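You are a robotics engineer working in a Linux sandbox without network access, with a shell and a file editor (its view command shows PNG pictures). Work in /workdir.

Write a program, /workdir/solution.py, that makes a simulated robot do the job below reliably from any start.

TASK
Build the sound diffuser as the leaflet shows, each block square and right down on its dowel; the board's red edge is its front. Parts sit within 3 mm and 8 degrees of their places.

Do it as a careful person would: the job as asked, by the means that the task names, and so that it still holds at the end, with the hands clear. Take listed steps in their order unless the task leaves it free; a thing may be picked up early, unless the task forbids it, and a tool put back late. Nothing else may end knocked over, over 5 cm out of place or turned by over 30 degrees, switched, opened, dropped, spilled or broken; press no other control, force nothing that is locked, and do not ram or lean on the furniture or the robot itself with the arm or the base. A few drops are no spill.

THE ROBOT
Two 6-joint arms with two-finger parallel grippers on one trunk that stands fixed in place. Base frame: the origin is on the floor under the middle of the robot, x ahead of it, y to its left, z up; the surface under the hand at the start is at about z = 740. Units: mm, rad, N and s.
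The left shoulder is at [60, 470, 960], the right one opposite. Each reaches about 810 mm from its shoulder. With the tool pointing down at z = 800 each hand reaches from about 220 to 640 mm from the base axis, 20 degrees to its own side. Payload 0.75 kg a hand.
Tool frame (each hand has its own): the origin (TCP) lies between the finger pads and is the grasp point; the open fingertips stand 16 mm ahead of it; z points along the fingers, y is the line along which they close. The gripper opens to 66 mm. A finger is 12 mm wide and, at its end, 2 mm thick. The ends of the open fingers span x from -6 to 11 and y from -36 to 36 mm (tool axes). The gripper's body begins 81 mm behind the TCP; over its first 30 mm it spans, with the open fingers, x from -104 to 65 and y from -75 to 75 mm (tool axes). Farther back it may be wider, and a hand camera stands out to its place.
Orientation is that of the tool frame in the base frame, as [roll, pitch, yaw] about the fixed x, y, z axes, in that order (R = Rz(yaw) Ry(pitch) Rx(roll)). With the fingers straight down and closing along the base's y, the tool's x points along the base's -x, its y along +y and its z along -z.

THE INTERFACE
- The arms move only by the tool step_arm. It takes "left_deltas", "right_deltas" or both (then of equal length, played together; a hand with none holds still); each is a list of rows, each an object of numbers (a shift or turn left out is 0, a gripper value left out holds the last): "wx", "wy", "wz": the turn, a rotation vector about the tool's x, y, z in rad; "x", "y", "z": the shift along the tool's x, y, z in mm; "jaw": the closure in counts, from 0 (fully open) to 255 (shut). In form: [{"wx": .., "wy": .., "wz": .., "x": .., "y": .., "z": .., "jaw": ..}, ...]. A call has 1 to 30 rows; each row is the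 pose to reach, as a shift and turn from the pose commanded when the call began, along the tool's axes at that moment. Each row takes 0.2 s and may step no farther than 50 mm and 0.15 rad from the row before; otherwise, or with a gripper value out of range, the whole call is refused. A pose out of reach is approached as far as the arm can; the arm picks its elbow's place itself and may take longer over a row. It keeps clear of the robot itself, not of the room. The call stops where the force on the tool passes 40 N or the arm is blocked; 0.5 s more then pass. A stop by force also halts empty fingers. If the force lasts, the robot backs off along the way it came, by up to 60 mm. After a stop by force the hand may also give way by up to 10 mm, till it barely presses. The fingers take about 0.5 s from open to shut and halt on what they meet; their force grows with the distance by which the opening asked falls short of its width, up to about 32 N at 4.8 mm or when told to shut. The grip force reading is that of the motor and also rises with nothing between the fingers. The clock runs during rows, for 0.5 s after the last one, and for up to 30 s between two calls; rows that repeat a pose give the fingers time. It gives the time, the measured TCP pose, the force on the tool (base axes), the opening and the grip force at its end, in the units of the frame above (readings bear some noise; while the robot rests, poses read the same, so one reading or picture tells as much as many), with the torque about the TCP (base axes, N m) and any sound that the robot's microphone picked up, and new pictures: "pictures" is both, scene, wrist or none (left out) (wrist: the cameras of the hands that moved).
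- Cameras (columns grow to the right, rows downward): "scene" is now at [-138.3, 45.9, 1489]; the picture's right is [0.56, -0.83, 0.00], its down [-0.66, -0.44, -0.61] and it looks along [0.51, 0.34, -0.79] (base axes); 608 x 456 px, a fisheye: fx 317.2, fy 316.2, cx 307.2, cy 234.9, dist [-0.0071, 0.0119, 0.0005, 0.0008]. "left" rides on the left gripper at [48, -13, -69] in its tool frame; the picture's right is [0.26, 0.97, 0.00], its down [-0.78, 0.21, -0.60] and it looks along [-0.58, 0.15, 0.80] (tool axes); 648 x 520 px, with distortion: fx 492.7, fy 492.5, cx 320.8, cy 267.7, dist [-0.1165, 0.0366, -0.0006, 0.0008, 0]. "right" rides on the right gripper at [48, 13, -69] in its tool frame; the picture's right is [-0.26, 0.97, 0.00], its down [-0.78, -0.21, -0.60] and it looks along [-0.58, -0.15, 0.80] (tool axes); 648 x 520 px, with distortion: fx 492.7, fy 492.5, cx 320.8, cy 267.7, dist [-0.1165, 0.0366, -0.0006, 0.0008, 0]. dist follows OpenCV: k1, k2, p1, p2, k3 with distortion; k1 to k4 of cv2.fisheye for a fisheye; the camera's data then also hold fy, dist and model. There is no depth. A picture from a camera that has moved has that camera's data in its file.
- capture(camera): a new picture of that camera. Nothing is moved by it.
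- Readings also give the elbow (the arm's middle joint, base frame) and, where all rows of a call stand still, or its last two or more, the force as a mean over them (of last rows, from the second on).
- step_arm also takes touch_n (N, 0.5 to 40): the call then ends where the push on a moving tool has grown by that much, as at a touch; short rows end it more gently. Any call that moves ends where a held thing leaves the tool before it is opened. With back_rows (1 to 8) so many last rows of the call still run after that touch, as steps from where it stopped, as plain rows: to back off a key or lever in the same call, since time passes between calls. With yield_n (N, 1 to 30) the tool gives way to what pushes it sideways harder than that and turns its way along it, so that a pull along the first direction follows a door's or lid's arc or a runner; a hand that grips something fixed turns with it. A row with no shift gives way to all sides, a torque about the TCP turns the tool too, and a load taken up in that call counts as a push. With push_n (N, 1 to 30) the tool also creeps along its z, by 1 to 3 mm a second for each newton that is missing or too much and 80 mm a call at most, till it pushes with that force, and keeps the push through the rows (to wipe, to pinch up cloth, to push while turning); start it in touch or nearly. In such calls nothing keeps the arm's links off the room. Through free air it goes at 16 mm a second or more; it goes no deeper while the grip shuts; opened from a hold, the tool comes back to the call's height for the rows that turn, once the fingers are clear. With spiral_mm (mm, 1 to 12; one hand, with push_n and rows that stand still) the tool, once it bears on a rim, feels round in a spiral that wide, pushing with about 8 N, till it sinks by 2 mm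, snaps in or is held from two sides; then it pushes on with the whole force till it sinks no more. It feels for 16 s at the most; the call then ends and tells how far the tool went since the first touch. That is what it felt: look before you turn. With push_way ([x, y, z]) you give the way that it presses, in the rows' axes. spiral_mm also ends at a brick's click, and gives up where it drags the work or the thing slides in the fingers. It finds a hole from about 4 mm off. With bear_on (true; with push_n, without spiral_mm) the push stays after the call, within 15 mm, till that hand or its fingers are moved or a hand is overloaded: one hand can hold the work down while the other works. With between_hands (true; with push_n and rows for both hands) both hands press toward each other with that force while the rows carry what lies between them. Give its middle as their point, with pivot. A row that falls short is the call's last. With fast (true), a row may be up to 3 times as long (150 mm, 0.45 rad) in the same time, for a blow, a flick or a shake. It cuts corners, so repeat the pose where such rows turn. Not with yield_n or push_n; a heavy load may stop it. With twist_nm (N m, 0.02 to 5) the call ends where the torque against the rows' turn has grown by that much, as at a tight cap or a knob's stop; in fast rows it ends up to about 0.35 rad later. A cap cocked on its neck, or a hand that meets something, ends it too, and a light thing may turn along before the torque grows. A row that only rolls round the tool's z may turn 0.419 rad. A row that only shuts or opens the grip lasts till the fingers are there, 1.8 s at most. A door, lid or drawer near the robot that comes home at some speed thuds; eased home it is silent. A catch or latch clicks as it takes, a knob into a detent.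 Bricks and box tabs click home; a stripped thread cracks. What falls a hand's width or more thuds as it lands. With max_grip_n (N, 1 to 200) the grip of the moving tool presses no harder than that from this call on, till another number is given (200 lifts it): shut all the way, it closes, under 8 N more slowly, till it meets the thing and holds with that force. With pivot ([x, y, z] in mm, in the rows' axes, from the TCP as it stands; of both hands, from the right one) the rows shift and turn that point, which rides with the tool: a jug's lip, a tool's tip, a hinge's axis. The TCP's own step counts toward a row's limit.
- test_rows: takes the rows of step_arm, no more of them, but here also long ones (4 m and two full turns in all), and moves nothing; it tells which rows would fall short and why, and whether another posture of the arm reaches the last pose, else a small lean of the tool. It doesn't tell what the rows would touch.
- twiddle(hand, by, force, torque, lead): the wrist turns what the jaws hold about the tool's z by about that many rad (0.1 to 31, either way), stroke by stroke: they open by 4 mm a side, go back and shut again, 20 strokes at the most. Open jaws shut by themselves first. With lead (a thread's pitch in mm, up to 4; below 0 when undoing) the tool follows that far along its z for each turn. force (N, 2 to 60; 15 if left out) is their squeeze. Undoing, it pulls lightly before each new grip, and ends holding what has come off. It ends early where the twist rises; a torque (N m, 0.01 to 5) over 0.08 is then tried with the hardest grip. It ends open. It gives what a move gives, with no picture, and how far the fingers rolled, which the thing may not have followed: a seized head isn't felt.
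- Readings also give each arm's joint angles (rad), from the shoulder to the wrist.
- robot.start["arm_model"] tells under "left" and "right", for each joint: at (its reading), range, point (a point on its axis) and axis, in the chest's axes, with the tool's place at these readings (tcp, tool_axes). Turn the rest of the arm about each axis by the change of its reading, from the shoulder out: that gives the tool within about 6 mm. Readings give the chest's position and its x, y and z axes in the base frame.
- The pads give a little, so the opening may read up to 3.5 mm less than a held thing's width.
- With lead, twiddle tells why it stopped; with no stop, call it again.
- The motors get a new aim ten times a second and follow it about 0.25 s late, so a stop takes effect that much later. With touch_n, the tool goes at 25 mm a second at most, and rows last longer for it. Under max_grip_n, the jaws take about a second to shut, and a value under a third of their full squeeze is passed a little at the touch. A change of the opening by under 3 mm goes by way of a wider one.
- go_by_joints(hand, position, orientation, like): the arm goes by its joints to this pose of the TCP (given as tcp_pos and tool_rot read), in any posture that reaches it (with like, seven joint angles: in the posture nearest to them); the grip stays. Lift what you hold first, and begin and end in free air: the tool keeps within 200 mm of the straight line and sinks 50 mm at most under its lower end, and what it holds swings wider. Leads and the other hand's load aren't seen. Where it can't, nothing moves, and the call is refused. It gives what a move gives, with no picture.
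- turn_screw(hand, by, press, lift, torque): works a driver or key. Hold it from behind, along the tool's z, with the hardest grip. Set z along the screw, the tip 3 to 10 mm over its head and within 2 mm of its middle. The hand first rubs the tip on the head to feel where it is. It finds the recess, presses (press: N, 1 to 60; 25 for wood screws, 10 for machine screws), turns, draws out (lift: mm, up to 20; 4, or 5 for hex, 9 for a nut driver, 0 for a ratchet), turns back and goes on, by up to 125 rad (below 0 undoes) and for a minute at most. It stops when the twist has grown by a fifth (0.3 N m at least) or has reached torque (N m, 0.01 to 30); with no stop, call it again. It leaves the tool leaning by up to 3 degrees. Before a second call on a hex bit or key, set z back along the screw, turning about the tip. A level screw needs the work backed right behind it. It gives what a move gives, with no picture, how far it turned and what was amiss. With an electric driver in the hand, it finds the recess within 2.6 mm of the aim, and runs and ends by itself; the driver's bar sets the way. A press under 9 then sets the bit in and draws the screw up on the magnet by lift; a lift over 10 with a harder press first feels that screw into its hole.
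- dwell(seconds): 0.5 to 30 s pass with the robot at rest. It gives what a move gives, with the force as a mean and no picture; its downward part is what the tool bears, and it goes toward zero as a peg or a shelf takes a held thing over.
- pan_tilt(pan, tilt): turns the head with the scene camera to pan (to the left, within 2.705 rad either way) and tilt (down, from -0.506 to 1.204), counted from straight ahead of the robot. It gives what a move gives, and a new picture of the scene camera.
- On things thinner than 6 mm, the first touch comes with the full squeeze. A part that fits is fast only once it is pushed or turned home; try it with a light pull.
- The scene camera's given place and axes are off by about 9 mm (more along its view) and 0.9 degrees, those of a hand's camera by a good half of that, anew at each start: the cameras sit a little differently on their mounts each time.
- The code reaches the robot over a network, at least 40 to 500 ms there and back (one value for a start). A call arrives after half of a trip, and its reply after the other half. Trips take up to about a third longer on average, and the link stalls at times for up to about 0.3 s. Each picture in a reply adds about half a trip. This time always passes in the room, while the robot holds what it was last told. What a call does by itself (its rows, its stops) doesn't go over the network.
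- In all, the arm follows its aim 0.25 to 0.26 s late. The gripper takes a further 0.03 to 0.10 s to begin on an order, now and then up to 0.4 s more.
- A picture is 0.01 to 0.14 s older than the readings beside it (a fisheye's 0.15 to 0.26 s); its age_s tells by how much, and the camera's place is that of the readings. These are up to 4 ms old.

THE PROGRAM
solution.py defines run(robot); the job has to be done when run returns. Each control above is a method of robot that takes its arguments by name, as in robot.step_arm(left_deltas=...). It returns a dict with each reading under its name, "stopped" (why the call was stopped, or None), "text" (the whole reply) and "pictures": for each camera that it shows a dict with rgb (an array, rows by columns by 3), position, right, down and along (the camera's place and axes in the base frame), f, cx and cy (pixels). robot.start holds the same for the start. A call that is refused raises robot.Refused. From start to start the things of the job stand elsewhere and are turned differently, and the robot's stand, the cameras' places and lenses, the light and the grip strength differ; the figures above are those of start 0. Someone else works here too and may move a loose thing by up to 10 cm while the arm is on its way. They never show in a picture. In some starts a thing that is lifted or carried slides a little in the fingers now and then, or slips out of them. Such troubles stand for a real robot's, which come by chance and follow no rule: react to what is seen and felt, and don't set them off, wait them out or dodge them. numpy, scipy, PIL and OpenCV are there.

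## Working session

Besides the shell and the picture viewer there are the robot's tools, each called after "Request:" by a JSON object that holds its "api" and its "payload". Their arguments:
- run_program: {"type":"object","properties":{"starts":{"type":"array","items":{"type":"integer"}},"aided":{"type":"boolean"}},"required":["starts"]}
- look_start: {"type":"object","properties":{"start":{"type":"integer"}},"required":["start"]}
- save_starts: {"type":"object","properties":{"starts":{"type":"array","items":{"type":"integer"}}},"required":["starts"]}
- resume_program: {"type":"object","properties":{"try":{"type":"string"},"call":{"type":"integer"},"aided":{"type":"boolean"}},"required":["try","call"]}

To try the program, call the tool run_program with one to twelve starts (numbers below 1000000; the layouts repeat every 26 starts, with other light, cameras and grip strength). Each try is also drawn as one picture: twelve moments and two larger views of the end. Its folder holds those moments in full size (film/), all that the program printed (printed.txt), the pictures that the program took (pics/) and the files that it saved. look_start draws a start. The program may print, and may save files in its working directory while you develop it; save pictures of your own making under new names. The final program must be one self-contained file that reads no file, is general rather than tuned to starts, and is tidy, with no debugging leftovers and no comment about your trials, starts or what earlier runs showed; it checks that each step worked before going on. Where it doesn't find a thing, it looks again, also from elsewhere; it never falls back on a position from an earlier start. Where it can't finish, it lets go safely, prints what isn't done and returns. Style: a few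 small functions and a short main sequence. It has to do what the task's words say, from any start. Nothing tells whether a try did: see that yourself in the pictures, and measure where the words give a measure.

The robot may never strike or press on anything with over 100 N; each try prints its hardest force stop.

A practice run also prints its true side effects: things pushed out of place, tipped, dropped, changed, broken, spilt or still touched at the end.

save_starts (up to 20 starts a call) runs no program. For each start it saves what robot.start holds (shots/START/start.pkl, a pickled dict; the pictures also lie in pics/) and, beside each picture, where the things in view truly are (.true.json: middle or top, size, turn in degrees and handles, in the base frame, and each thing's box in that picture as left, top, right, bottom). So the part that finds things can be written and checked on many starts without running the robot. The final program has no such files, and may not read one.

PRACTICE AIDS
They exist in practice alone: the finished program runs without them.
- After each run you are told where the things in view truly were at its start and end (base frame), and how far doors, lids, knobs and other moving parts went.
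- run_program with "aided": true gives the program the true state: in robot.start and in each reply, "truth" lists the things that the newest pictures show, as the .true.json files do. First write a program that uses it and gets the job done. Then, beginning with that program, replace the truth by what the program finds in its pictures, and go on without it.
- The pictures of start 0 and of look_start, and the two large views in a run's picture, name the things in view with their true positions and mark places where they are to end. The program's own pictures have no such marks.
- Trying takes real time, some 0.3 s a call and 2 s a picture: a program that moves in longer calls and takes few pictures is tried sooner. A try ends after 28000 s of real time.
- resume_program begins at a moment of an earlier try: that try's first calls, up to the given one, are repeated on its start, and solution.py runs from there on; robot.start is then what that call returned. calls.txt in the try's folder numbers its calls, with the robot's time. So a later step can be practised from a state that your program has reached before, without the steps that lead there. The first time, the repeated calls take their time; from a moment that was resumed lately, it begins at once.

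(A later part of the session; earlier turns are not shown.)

```bash
cd /workdir && cat src/e_plan.py
```

```text
# ---------------------------------------------------------------- planning

GRIP_DEPTH = 15.0
OPENINGS = np.array([46.0, 52.0, 60.0])
LEAST_COST, MOVE_COST, BLOCKER_COST, DETOUR_COST = 2, 3, 8, 25
# A grip: the fingers' slant to the block's axis, and how far below its head they pinch it.
Grip = collections.namedtuple("Grip", "arm slant depth")
Hold = collections.namedtuple("Hold", "cost arm block tool width rise blockers")
Route = collections.namedtuple("Route", "cost holds")
NO_ROUTE = Route(130, [])
by_cost = operator.attrgetter("cost")


@functools.cache
def hand_points(width):
    """Points on the outside of the fingers, the rail, the two cameras and the wrist."""
    parts = [lattice((-33, -11, 11, 33), np.linspace(-75, 75, 9), (-81, -111)),
             lattice((41, 65), (-26, 0, 26), (-62, -88)),
             lattice((-107, -81, -55), (-22, 0, 22), (-98, -140)),
             lattice((-35, 0, 35), (-35, 0, 35), (-140, -170, -200))]
    for back in (0, 3, 7, 11, 15, 20, 25, 30, 37, 45, 55, 65, 80):
        low, high, inner, outer = (np.interp(back, (0, 30, 65), values) for values in (
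            (-1.3, -12, -24), (8.4, 19, 31), (0, 3, 6), (2.7, 15.3, 23)))
        ys = np.outer((1, -1), (width / 2 + inner, width / 2 + outer)).ravel()
        parts.append(lattice(np.linspace(low, high, 5), ys, [15.5 - back]))
    return np.vstack([part.reshape(-1, 3) for part in parts])


def fences(ground):
    """Boxes for the table, the robot's deck and the leaflets behind the ground."""
    far = ground[:, 0].max()
    return [Box("table", shift(500, 0, TABLE - 400), (2000, 2000, 400)),
            Box("deck", shift(0, 0, TABLE), (380, 1400, 105)),
            Box("leaflet", shift(far + 10, 0, TABLE) @ turn("y", 24 * DEG) @ shift(50), (100, 1000, 350))]


def rate_hold(arm, block, tool, things, loose):
    """The hold with its cost, opening and the loose blocks in its way; None where there is no room."""
    if not arm.reaches(tool, 4):
        return None
    body = block.surface()
    tops = [thing.top for thing in things if thing.kind in HEIGHT and thing.distance(body).min() < 10]
    rise = max(max(tops, default=0) - block.bottom, block.top - (tool @ PINCH)[2, 3]) + 12
    if not arm.reaches(shift(z=rise) @ tool, 4):
        return None
    stretched = arm.inverse(shift(z=rise - 8) @ tool)[1] - arm.inverse(shift(z=rise) @ tool)[1] < 0.002
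    skew = np.arccos(min(1, abs(tool[:3, 1] @ block.pose[:3, :3]).max()))
    breadth = (SIDE + 10 * np.sin(skew)) / np.cos(skew)
    points = np.array([hand_points(width) for width in OPENINGS])
    room = (distances(carry(tool, points), things) + 0.03 * (points[..., 2] - 15)).min(-1)
    loaded = np.vstack([points[1], carry(inv(tool), body)])
    for raised in (shift(z=rise + up) @ tool for up in (30, 70)):
        if not arm.reaches(raised):
            room = np.minimum(room, distances(carry(arm.leaned(raised), loaded), things).min(-1)[:, None] - 2)
    in_way = (room < 3.5) & np.array([[thing in loose] for thing in things])
    room = np.minimum(np.where(in_way, np.inf, room).min(0), (OPENINGS - breadth) / 2)
    costs = np.where(room > 2.5, 16 / np.maximum(room - 1, 1) + BLOCKER_COST * in_way.sum(0), np.inf)
    best, joints = costs.argmin(), arm.inverse(tool)
    awkward = (joints[3] / 1.2) ** 2 + (0.3 / joints[4]) ** 2 + (joints[5] / 2.2) ** 2 + 2.5 * stretched
    lopsided = norm(((tool @ PINCH)[:3, 3] - block.middle)[:2]) * block.half[2] / 400
    shy = sum(12 * np.exp(-norm(gap(tool, bump) / np.repeat([30, 0.6], 3)) ** 2) for bump in arm.bumps)
    cost = costs[best] + 6 * (1 + tool[2, 2]) + awkward + lopsided + shy + 20 / arm.lamp_gap(joints)
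    blockers = list(itertools.compress(things, in_way[:, best]))
    return Hold(cost, arm, block, tool, OPENINGS[best], rise, blockers) if cost < np.inf else None


def lift_needed(arm, tool, things):
    """How far the tool has to be raised for the hand and its load to pass the things."""
    points = np.vstack([hand_points(OPENINGS[0]), arm.load.surface(np.linspace(-1, 1, 5))])
    for lift in range(0, 180, 8):
        raised = arm.footing @ arm.forward(arm.posture(shift(z=lift) @ tool, 6))
        if distances(carry(raised, points), things).min() > 20:
            break
    return lift


def grip_depths(block):
    """A block that stands is held by its head, any other also by its middle or its foot."""
    length = HEIGHT[block.kind]
    return [GRIP_DEPTH] if block.upright or length < SIDE else [GRIP_DEPTH, length / 2, length - GRIP_DEPTH]


def cheapest(holds):
    return min((hold.cost for hold in holds.values()), default=np.inf)


class Planner:
    """Plans a move: a hold that takes a block and one that puts it down. Loose blocks may be moved."""

    def __init__(self, arms, things, loose, ground):
        self.arms, self.things, self.loose, self.ground = arms, things, loose, ground

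    def without(self, block):
        return Planner(self.arms, but(self.things, block), self.loose, self.ground)

    def sparing(self, block):
        return Planner(self.arms, self.things, but(self.loose, block), self.ground)

    def around(self, block):
        """What a hand on this block could touch."""
        things = self.things + fences(np.vstack([self.ground, block.surface()[:, :2]]))
        return [thing for thing in but(things, block) if thing.distance(block.middle) < 210]

    def hold(self, block, grip, things, skews=(0,)):
        """The best hold on the block with this grip, or None."""
        holds = []
        for side, skew in itertools.product(range(0, 360, 90), skews):
            pinch = block.pose @ shift(z=HEIGHT[block.kind] - grip.depth)
            pinch = pinch @ pointing((side + skew) * DEG, grip.slant * DEG)
            if pinch[2, 2] < -0.39 and carry(inv(pinch), block.surface())[:, 2].min() > -58:
                hold = rate_hold(grip.arm, block, pinch @ inv(PINCH), things, self.loose)
                holds += [hold._replace(cost=hold.cost + abs(skew) / 3)] if hold else []
        return min(holds, key=by_cost, default=None)

    def holds(self, block, arms, slants=range(-180, 180, 6), skews=(0,)):
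        """The holds on the block by their grips, the cheapest first."""
        things = self.around(block)
        grips = itertools.starmap(Grip, itertools.product(arms, slants, grip_depths(block)))
        holds = {grip: hold for grip in grips if (hold := self.hold(block, grip, things, skews))}
        return dict(sorted(holds.items(), key=lambda item: item[1].cost))

    def first_holds(self, block):
        """The holds on a block where it is; askew ones too, if it is hard to reach."""
        holds = self.holds(block, self.arms)
        return holds if cheapest(holds) < 7 else self.holds(block, self.arms, skews=range(-24, 25, 8))

    def last_holds(self, seat):
        """The left hand's holds on a block in the seat; the steeper, the better."""
        holds = self.holds(seat, self.arms[:1], range(0, 55, 6))
        return {grip: hold._replace(cost=hold.cost + (grip.slant / 20) ** 2) for grip, hold in holds.items()}

    def link(self, holds, place, limit):
        """The cheapest pair of one of the holds and a like hold on the place, if under the limit."""
        best, things = Route(limit, []), self.around(place)
        for grip, hold in holds.items():
            other = hold.cost + LEAST_COST < best.cost and self.hold(place, grip, things)
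            if other and hold.cost + other.cost < best.cost:
                best = Route(hold.cost + other.cost, [hold, other])
        return best

    def stops(self, block):
        """Ways to put a block down on the table, with their costs and the loose blocks in their way."""
        grid = plane(TABLE + 10, 12)
        grid = grid[inset(self.ground, grid) > 22]
        fixed = [thing for thing in self.things if thing not in self.loose] + fences(self.ground)[1:]
        grid = grid[distances(grid, fixed).min(0) > 36]
        room = distances(grid, self.things + fixed).min(0)
        costs = 8 - room.clip(0, 75) / 15 - inset(self.ground, grid).clip(0, 60) / 20
        spots, stops = [], []
        for cost, spot in sorted(zip(costs, grid), key=operator.itemgetter(0)):
            if all(norm(spot - other) > 35 for _, other in spots):
                spots.append((cost, spot))
        for (cost, spot), lying in itertools.product(spots, (False, True)):
            outward = heading(spot - self.arms[0].shoulder)
            for yaw in range(0, 360, 45) if lying else (0, -30, 30):
                stop = resting(block.kind, *spot[:2], outward + yaw * DEG, lying)
                if block.pose[2, 2] < -0.99 and not lying:
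                    stop.reverse()
                body = stop.surface()
                if distances(body, fixed).min() > 10 and inset(self.ground, body).min() > -5:
                    blockers = list(itertools.compress(self.things, distances(body, self.things).min(1) < 12))
                    extra = BLOCKER_COST * len(blockers) + DETOUR_COST * (not stop.upright)
                    stops.append((cost + extra, stop, blockers))
        return sorted(stops, key=operator.itemgetter(0))

    def anywhere(self, cost):
        """Stand-ins for the holds with which a block would go on from a stop, the left hand's preferred."""
        return {Grip(arm, slant, GRIP_DEPTH): Hold(cost + extra + (slant / 30) ** 2, *[None] * 5, [])
                for arm, extra in zip(self.arms, (0, 8))
                for slant in (0, 12, 24, 36, -36, 48, -48, 132, -132)}

    def route(self, block, ends, best, reserved=()):
        """The cheapest route by a stop on the table, clear of the reserved holds, if it beats the best."""
        if best.cost < cheapest(ends) + MOVE_COST + 3 * LEAST_COST:
            return best
        starts, others = self.first_holds(block), self.without(block)
        taken = [np.vstack([carry(hold.tool, hand_points(hold.width)), hold.block.surface()])
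                 for hold in reserved if hold.block]
        for cost, stop, blockers in others.stops(block):
            left = best.cost - cost - MOVE_COST
            if left < cheapest(starts) + cheapest(ends) + 2 * LEAST_COST:
                break
            if any(stop.distance(points).min() < 14 for points in taken):
                continue
            first = others.link(starts, stop, left - cheapest(ends) - LEAST_COST)
            if first.holds and (second := others.link(ends, stop, left - first.cost)).holds:
                first.holds[1].blockers.extend(blockers)
                best = Route(cost + MOVE_COST + first.cost + second.cost, first.holds + second.holds[::-1])
        return best

    def toward(self, seat):
        """The next move toward filling the seat, or None."""
        blocks, best = [block for block in self.loose if block.kind == seat.kind], NO_ROUTE
        ends = {block: self.without(block).last_holds(seat) for block in blocks}
        for block in blocks:
            if (direct := self.link(ends[block], block, best.cost)).holds:
                best = Route(direct.cost, direct.holds[::-1])
        for block in blocks:
            best = self.route(block, ends[block], best)
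            best = self.route(block, self.anywhere(cheapest(ends[block]) + DETOUR_COST), best)
        return self.begin(best.holds, [], lambda planner: planner.toward(seat))

    def aside(self, block, reserved):
        """The next move toward setting the block down somewhere handy, clear of the reserved holds."""
        holds = self.route(block, self.anywhere(0), NO_ROUTE, reserved).holds[:2]
        return self.begin(holds, reserved, lambda planner: planner.aside(block, reserved))

    def unload(self, arm):
        """The best hold that puts the arm's load, as it sits, down on the table close by; or None."""
        held = Box(arm.load.kind, arm.pose @ arm.load.pose)
        below = resting(held.kind, *held.middle[:2], heading(held.pose[:, 0]), False)
        stops = [stop for _, stop, blockers in self.stops(held) if not blockers]
        if inset(self.ground, below.middle) > 10 and distances(below.surface(), self.things).min() > 3:
            stops.append(below)
        flat = [stop.pose @ turn("z", side * DEG) for stop in stops for side in range(0, 360, 90)]
        as_held = [shift(*(stop.middle - held.middle)[:2], TABLE + 4 - held.bottom) @ held.pose
                   for stop in stops]
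        holds = []
        for extra, poses in ((0, flat), (100, as_held)):
            for place in (Box(held.kind, pose) for pose in poses):
                if hold := rate_hold(arm, place, arm.carrying(place), self.around(place), []):
                    way = norm(gap(held.pose, place.pose) / np.repeat([15, 0.2], 3))
                    holds.append(hold._replace(cost=hold.cost + extra + way - 10 * place.upright))
        return min(holds, key=by_cost, default=None)

    def risk(self, load):
        """A measure of how easily the load would tumble off the table if it slipped here."""
        return np.exp(-(inset(self.ground, load.middle) + 30) / (0.6 * (load.bottom - TABLE)))

    def path(self, arm, end):
        """Tool poses that carry the arm's load over to the end, low and away from the table's edges."""
        ends, paths = (arm.goal, end), []
        loads = [carry(tool, arm.load.surface())[:, :2] for tool in ends]
        things = self.things + fences(np.vstack([self.ground] + loads))
        direct = [arm.footing @ arm.forward(joints) for joints in np.linspace(*map(arm.posture, ends), 20)]
        bow = np.outer(np.sin(np.linspace(0, np.pi, len(direct))), np.cross(gap(*ends)[:3], UP))
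        for bulge in (0, -0.15, 0.15, -0.3, 0.3, -0.5, 0.5):
            tools = [shift(*bulge * aside) @ tool for aside, tool in zip(bow, direct)]
            if not bulge or all(map(arm.reaches, tools[1:-1])):
                lifts = ndimage.maximum_filter1d([lift_needed(arm, tool, things) for tool in tools], 3)
                paths.append([shift(z=lift) @ tool for lift, tool in zip(lifts, tools)])
        return min(paths, key=lambda path: sum(self.risk(Box(arm.load.kind, tool @ arm.load.pose))
                                               for tool in path))

    def begin(self, holds, reserved, replan):
        """A route's first move, or the move that clears its way."""
        for blocker in [blocker for hold in holds for blocker in hold.blockers][:1]:
            clearing = self.sparing(holds[0].block).aside(blocker, reserved + holds)
            return clearing or replan(self.sparing(blocker))
        return holds[:2]

    def rescue(self, seats):
        """The next move toward fetching a block that would be shut in once the seats are filled."""
        fixed = [thing for thing in self.things if thing not in self.loose]
        for block in self.loose:
            now, later = (Planner(self.arms, things, [], self.ground) for things in (fixed, fixed + seats))
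            cost = cheapest(later.first_holds(block))
            move = cost > 10 and cost > cheapest(now.first_holds(block)) + 3 and self.aside(block, [])
            if move:
                return move
        return None

    def moves(self, seats):
        """Moves that go on with the leaflet's present step, the most urgent first."""
        kind = min((seat.kind for seat in seats), key=HEIGHT.get)
        seats = [seat for seat in seats if seat.kind == kind]
        seats.sort(key=lambda seat: -norm(seat.middle - self.arms[0].shoulder))
        for block in sorted(self.loose, key=lambda block: -block.bottom):
            if block.bottom > TABLE + 5 or abs(block.pose[2, :3]).max() < 0.99:
                yield self.aside(block, [])
        if len(seats) == sum(row.count(kind) for row in LEAFLET):
            yield self.rescue(seats)
        yield from map(self.toward, seats)
```

```bash
cd /workdir && cat src/f_job.py src/z_main.py
```

```text
# ---------------------------------------------------------------- keeping track

HEAD_POSES = ((0.3, 0.75), (0.1, 0.9), (0.55, 0.6))
SURVEY = {"left": ((330, 330), (310, 190), (380, 90), (540, 40), (660, 150), (640, 260), (640, 370),
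                   (500, 330)),
          "right": ((340, -90), (370, 30), (510, -10), (640, 0), (630, -110), (490, -100))}
LAMP_VIEWPOINT = shift(230, 20, 1120) @ pointing(76 * DEG, 78 * DEG)


class Job:
    """The two arms, and what is known of the things on the table."""

    def __init__(self, robot):
        self.robot, self.arms = robot, [Arm(robot, "left"), Arm(robot, "right")]
        self.board, self.ground, self.wary = None, None, False
        self.loose, self.seats, self.seated, self.kit = [], [], [], []

    @property
    def parts(self):
        return [self.board] + self.loose + self.seated + self.kit

    @property
    def dowels(self):
        return [Dowel(seat) for seat in self.seats]

    def planner(self):
        return Planner(self.arms, self.parts + self.dowels, self.loose, self.ground)

    def travel(self, arm, pose):
        """Takes the hand and its load to the pose, clear of everything; the other arm makes way first."""
        for other in self.arms:
            if other is not arm and other.goal is not other.rest and pose is not arm.rest:
                self.travel(other, other.rest)
        if arm.load and not arm.is_over(pose):
            arm.haul(pose, self.planner().path(arm, pose))
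        else:
            arm.travel(pose, 55 + max([TABLE + 100] + [block.top for block in self.loose + self.seated]))

    def look(self, arm, pose):
        self.travel(arm, pose)
        if arm.read("width") < WIDE_OPEN - 2:
            arm.open(WIDE_OPEN)
        return arm.look()

    def view(self, arm, point, ranges=(170, 220), rolls=(0, -35, 35)):
        """A list with a picture of the point from above; empty if the arm cannot take one."""
        poses = viewpoints(arm, point, rolls, ranges, (0, 45, 90))
        return [self.look(arm, pose) for pose in itertools.islice(poses, 1)]

    def view_end(self, block):
        """A list with the best picture that can be had of an end face of a lying block."""
        choices = [(arm, pose) for arm in self.arms
                   for pose in viewpoints(arm, block.middle, (0, -70, 70), (200, 250), range(-180, 180, 30))]
        choices.sort(key=lambda choice: -abs(unit(choice[1][:3, 3] - block.middle) @ block.pose[:3, 2]))
        return [self.look(*choice) for choice in choices[:1]]

    def survey(self, arm, attempt):
        """Pictures of the arm's side of the table; each attempt takes them from elsewhere."""
        aside = 40 * min(attempt, 1) * np.array([np.cos(2.4 * attempt), np.sin(2.4 * attempt)])
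        return [view for spot, roll in itertools.product(SURVEY[arm.name], (-35, 35))
                for view in self.view(arm, np.r_[spot + aside, TABLE + 40], (260, 210, 165, 340), [roll])]

    def move_board(self, motion):
        for box in [self.board] + self.seated + self.seats:
            box.pose = motion @ box.pose

    def track_board(self, views, spread, spans):
        """Moves the board, its blocks and its seats to where the views have them, unless they refute it."""
        boxes = [copy.copy(box) for box in [self.board] + self.seated] + self.dowels
        matches = fit(views, boxes, boxes + self.loose, spread, spans)
        note("  board", round(share(matches), 2), gap(self.board.pose, boxes[0].pose)[[0, 1, 2, 5]] / [1, 1, 1, DEG], len(matches))
        keep("board", (views, self.parts, self.seats))
        if refuted(matches):
            return False
        self.move_board(boxes[0].pose @ inv(self.board.pose))
        return True

    def sits(self, views, block):
        """Whether the views leave no doubt that the seated block is square and down on its dowel."""
        seen = copy.copy(block)
        matches = fit(views, [seen], but(self.parts, block), ON_DOWEL, (3, 1.5))
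        askew = abs(gap(self.board.pose, seen.pose)[5])
        note("  seated", round(share(matches), 2), round(askew / DEG, 1), gap(block.pose, seen.pose)[:3], len(matches), block.kind)
        off = norm((seen.middle - block.middle) / [2.5, 2.5, 7])
        return not refuted(matches) and off < 1 and askew < 6 * DEG

    def check_ground(self, view):
        """Checks that nothing of a block's colour covers ground that should be bare."""
        grid = plane(TABLE, 3)
        near = (inset(self.ground, grid) > 0) & (norm(grid - view.eye, axis=2) < 420)
        bare = near & view.shows(grid, self.parts, 4)
        covered = view.at(sum(view.colours[kind] for kind in HEIGHT) - view.colours["shadow"], grid) > 0
        if self.wary and ndimage.binary_erosion(bare & covered, np.ones((7, 7))).any():
            raise Trouble("a block has been moved")


def scan_room(job):
    """Finds the lamp, if there is one, with the head's camera. Gives the board's rough pose."""
    found, left = None, job.arms[0]
    for pan, tilt in HEAD_POSES:
        scene = Picture(job.robot.pan_tilt(pan=pan, tilt=tilt)["pictures"]["scene"])
        keep("scene", scene)
        found = found or find_board(scene)
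        if left.lamp is None:
            left.lamp = find_lamp(scene, 24)
        if found and left.lamp is not None:
            break
    found = found or next(filter(None, map(find_board, job.survey(left, 0))), None)
    if not found:
        raise Trouble("the board is not to be seen")
    return found[0]


def get_bearings(job, attempt):
    """Finds the board and the lamp, calibrates both arms and finds the other things."""
    rough, views, (left, right) = scan_room(job), [], job.arms
    lamp_view = job.look(right, LAMP_VIEWPOINT)
    for arm in (right, left):
        poses = viewpoints(arm, rough[:3, 3] + 25 * UP, rolls=range(-120, 121, 30), ranges=(170, 220, 280),
                           swings=range(-60, 61, 30))
        views += [job.look(arm, pose) for pose in varied(arm, list(poses), 9)] + job.survey(arm, attempt)
        arm.grey = table_grey([view for view in views if view.arm is arm])
    job.board = calibrate(job.arms, views, rough)
    lamp_view.locate()
    keep("lamp", (lamp_view, left.lamp))
    keep("survey", (job.arms, views, job.board))
    lamp = find_lamp(lamp_view, 4)
    if lamp is not None and (left.lamp is None or norm(lamp[0] - left.lamp[0]) < 60):
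        left.lamp, left.lamp_doubt = lamp, 0.0
    job.seats = [Box(kind, job.board.pose @ shift(*place)) for kind, place in CELLS]
    job.kit = find_kit(views)
    job.loose = find_blocks(views, job.parts, kinds(job.seats))
    job.ground, job.wary = np.vstack([part.surface() for part in [job.board] + job.loose])[:, :2], True
    note("found", len(job.loose))


def take_stock(job, attempt):
    """Looks over the whole table again, and finds the board and every block anew."""
    job.arms[0].lamp_margin = LAMP_MARGINS[0]
    views = [view for arm in job.arms[::-1] for view in job.survey(arm, attempt)]
    close = [view for roll in (-70, 0, 70)
             for view in job.view(job.arms[0], job.board.middle, (280, 230), [roll])]
    keep("stock", (views + close, job.parts, job.seats, job.ground))
    job.loose, views = [], views + close
    if not job.track_board(views, ON_TABLE, (8, 4, 2, 1)):
        job.move_board(seek_board(best_views(views, job.board, [], 4), job.board, job.seated + job.dowels))
        if not job.track_board(views, ON_TABLE, (8, 4, 2, 1)):
            raise Trouble("the board is not to be seen")
    for block in [block for block in job.seated if not job.sits(close, block)]:
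        job.seated.remove(block)
        job.seats.append(block)
    job.loose = find_blocks(views, job.parts, kinds(job.seats))
    for kind in (kinds(job.seats) - kinds(job.loose)).elements():
        job.loose += filter(None, [find_tumbled(views, kind, job.parts, job.ground)])
    for block in list(job.loose):
        if abs(block.pose[2, 2]) < 0.5:
            views += job.view_end(block)
        if is_reversed(views, block, job.parts):
            block.reverse()
        for seat in job.seats:
            if seat.kind == block.kind and block.upright and seat.distance(block.surface()).max() < 1.8:
                job.loose.remove(block)
                job.seats.remove(seat)
                job.seated.append(seat)
    note("STOCK", len(job.loose), len(job.seated), [(b.kind, b.middle.round(), b.pose[:3, 2]) for b in job.loose if not b.upright or b.bottom > 745])


# ---------------------------------------------------------------- handling

PRESS = 5.0


def locate(job, hold):
    """Checks from above that the hold's block, or free place, is as it was last seen."""
    for view in job.view(hold.arm, hold.block.middle):
        keep("pre", (view, hold.block, job.parts, job.ground))
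        if hold.block in job.loose:
            before = hold.block.middle
            matches = fit([view], [hold.block], job.parts, ON_TABLE)
            note("  pre", round(share(matches), 2), hold.block.middle - before)
            if refuted(matches) or norm(hold.block.middle - before) > 5:
                raise Trouble(f"the {hold.block.kind} block is not where it was")
            if hold.block.upright and is_reversed([view], hold.block, job.parts):
                raise Trouble(f"the {hold.block.kind} block stands on its head")
        job.check_ground(view)


def take(job, hold, reach, grip):
    """Grips the block with the tool at reach in the block's frame, and lifts it."""
    arm, block, tip = hold.arm, hold.block, PINCH[:3, 3]
    arm.open(hold.width)
    job.travel(arm, shift(z=hold.rise + 6) @ block.pose @ reach)
    view, seen = arm.look(), copy.copy(block)
    matches = fit([view], [seen], but(job.parts, block), CLOSE_BY, (9, 5, 3, 2))
    keep("hover", (view, seen, job.parts))
    note("  hover", round(share(matches), 2), gap(block.pose, seen.pose)[[0, 1, 2, 5]] / [1, 1, 1, DEG], len(matches))
    if refuted(matches):
        raise Trouble(f"the {block.kind} block is not where it was")
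    job.check_ground(view)
    tool = seen.pose @ reach
    arm.settle(shift(z=hold.rise) @ tool, tip, 1.2)
    arm.follow(line(arm.goal, tool))
    note("  down", arm.miss(tool, tip))
    if 1.5 < arm.miss(tool, tip)[2] < 8:
        arm.follow([shift(z=-arm.miss(tool, tip)[2]) @ tool])
    if norm(arm.miss(tool, tip) + 1.5 * UP) > 6.5:
        arm.bumps.append(tool)
        raise Trouble("the fingers met something")
    job.loose.remove(block)
    arm.load = Box(block.kind, grip)
    arm.open(0)
    if not SIDE - 4 < arm.read("width") < SIDE + 9:
        arm.open(hold.width)
        arm.load = None
        raise Trouble(f"the fingers missed the {block.kind} block")
    arm.follow(line(tool, shift(z=hold.rise) @ tool))
    check_load(job, arm)
    if np.min(arm.load.half - abs(carry(inv(arm.load.frame), [tip, tip / 2])), axis=1).max() < 5:
        raise Trouble(f"the {block.kind} block hangs by its edge")


def check_load(job, arm):
    """Looks how the block sits in the fingers, in which it may have slid or swung. Gives the picture."""
    view, tool = arm.look(), arm.pose
    if view.width < SIDE - 6:
        raise Trouble(f"the {arm.load.kind} block slipped out")
    view.clear, fits = view.frame, [(0.35, tool @ arm.load.pose)]
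    swings = (0, -12, 12, -28, 28, -45, 45, -65, 65, -85, 85)
    for aside, swing, slide in itertools.product((0, -14, 14), swings, (0, -6, -12, 6)):
        swung = tool @ PINCH @ turn("y", swing * DEG) @ shift(aside) @ inv(PINCH)
        block = Box(arm.load.kind, shift(z=slide) @ swung @ arm.load.pose)
        matches = fit([view], [block], job.parts, IN_HAND, (6, 3, 1.5, 1), tool[:3, :3])
        doubt = 0.1 * bool(aside) + 0.15 * bool(swing) + abs(swing) / 600 + 0.05 * bool(slide)
        fits.append((share(matches) - doubt, block.pose))
        if fits[-1][0] > 0.78:
            break
    _, pose = max(fits, key=operator.itemgetter(0))
    keep("load", (view, Box(arm.load.kind, pose), job.parts))
    note("  load", round(_, 2), view.width, (gap(arm.load.pose, inv(tool) @ pose) / np.repeat([1, DEG], 3))[::2], len(fits))
    arm.load.pose = inv(tool) @ pose
    view.locate()
    return view


def lower(job, arm, place, rise, slack):
    """Sinks the load to its place, swaying where it catches, and presses. Tells whether it is down."""
    aside, sways = np.zeros(2), [3.0, 2.5, 2.0, 1.2]

    def miss():
        return (arm.pose @ arm.load.pose - place.pose)[:3, 3]

    for height in [*np.arange(14, rise - 2, 7)[::-1], 5, 0]:
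        arm.follow([shift(*aside, height) @ arm.carrying(place)], 0 if height else PRESS)
        note("  lower", round(height), miss() - [0, 0, height], arm.read("ft_force"))
        aside = np.clip(aside - 0.4 * miss()[:2] * (height > 5), -2, 2)
        limit = height + 4 if height else slack
        while miss()[2] > limit or not height:
            check_load(job, arm)
            swung = norm(gap(arm.goal, arm.carrying(place))[3:]) > 4 * DEG
            if miss()[2] <= limit and not (swung and height):
                break
            if swung or not sways:
                return False
            circle = np.r_[0, sways.pop() * np.exp(1j * np.arange(0, 451, 45) * DEG), 0]
            arm.follow([shift(at.real, at.imag, miss()[2] - 1) @ arm.carrying(place) for at in circle], PRESS)
            note("  sway", miss(), arm.read("ft_force"))
    return True


def put(job, hold):
    """Sets the load down in the hold's place, on the table or on its dowel, and lets go."""
    arm, place, on_board = hold.arm, hold.block, hold.block in job.seats
    job.travel(arm, shift(z=hold.rise + 6) @ arm.carrying(place))
    for _ in range(3):
        view = check_load(job, arm)
        if on_board and not job.track_board([view], BARELY, (5, 3, 1.5, 1)):
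            raise Trouble("the board is not where it was")
        job.check_ground(view)
        over = shift(z=hold.rise - 6) @ arm.carrying(place)
        hand = carry(arm.carrying(place), hand_points(OPENINGS[0]))
        cramped = distances(hand, job.planner().around(place)).min() < 0.5
        if cramped or arm.leaned(over) is not over or norm(gap(arm.goal, over)[3:]) > 15 * DEG:
            raise Trouble(f"the {place.kind} block has shifted too far in the fingers")
        arm.settle(over, arm.load.pose[:3, 3], 0.6 if on_board else 2.5)
        if lower(job, arm, place, hold.rise - 6, 1.8 if on_board else 5):
            break
        arm.follow(line(arm.goal, shift(z=12) @ over))
    else:
        arm.bumps.append(hold.tool)
        job.loose += [] if on_board else [place]
        raise Trouble(f"something is in the way of the {place.kind} block")
    arm.open(min(hold.width, arm.read("width") + 13))
    arm.load = None
    (job.seated if on_board else job.loose).append(place)
    job.seats = but(job.seats, place)
    arm.follow(line(arm.goal, over))


def check_seats(job, blocks, rolls=((0, -35, 35),)):
    """Looks from above whether the blocks sit right."""
    point = (job.board.middle + np.mean([block.middle for block in blocks], axis=0)) / 2
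    views = [view for roll in rolls for view in job.view(job.arms[0], point, (250, 200), roll)]
    if not (views and job.track_board(views, ON_TABLE, (8, 4, 2, 1.5))):
        raise Trouble("the board is not where it was")
    for block in blocks:
        if not job.sits(views, block):
            raise Trouble(f"the {block.kind} block does not sit right")


def put_down(job):
    """Puts what the hands still hold on the table."""
    for arm in job.arms:
        if arm.read("width") < SIDE - 6:
            arm.load = None
        if arm.load:
            hold = job.planner().unload(arm)
            note("MOVE", arm.load.kind, arm.name, "unload", hold and [(hold.block.middle.round(), round(np.arccos(min(1, -hold.tool[2, 2])) / DEG), round(hold.cost, 1).item(), 0)])
            if not hold:
                raise Trouble("there is no room to put a block down")
            put(job, hold)


def park(job):
    """Takes both hands to their rest, clear of the table."""
    for arm in job.arms:
        if arm.goal is not None:
            job.travel(arm, arm.rest)
        arm.restart(arm.rest)


# ---------------------------------------------------------------- the job

PATIENCE = 10


def next_move(job):
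    """A hold that takes a block and one that puts it down, as far from the lamp as can be."""
    for margin in LAMP_MARGINS:
        job.arms[0].lamp_margin = margin
        if move := next(filter(None, job.planner().moves(job.seats)), None):
            note("MARGIN", margin) if margin < 25 else 0
            return move
    raise Trouble("no block for the next dowel can be reached")


def build(job):
    """Moves block after block, till all are seated."""
    for count in itertools.takewhile(lambda _: job.seats, itertools.count()):
        keep("state", (job.arms, job.board, job.loose, job.seats, job.seated, job.ground))
        if count > 3 * len(CELLS):
            raise Trouble("moving the blocks about leads nowhere")
        source, target = next_move(job)
        note("MOVE", source.block.kind, source.arm.name, [(h.block.middle.round(), round(np.arccos(min(1, -h.tool[2, 2])) / DEG), round(h.cost, 1).item(), h.width.item()) for h in (source, target)], target.block in job.seats)
        reach = inv(source.block.pose) @ source.tool
        if target.block not in job.seats:
            locate(job, target)
        locate(job, source)
        take(job, source, reach, inv(target.tool) @ target.block.pose)
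        put(job, target)
        job.wary = True
        if target.block in job.seated:
            check_seats(job, [target.block])
    check_seats(job, job.seated, rolls=((-70, -35), (70, 35)))


def give_up(job):
    """Puts down what is held, takes the hands away and tells what is left to do."""
    for step in (put_down, park):
        with contextlib.suppress(Trouble, job.robot.Refused):
            step(job)
    left = [seat.kind for seat in job.seats] if job.board else [kind for kind, _ in CELLS]
    print("Not done. Blocks still to be set:", ", ".join(left) or "none, but the last check failed")


def run(robot):
    job, setbacks = Job(robot), []
    while setbacks.count(len(job.seated)) < PATIENCE:
        try:
            put_down(job)
            park(job)
            (take_stock if job.board else get_bearings)(job, len(setbacks))
            build(job)
            park(job)
            return
        except (Trouble, robot.Refused) as trouble:
            note("TROUBLE", trouble)
            print(f"Taking stock again: {trouble}.")
            setbacks.append(len(job.seated))
            job.wary = False
    give_up(job)
```

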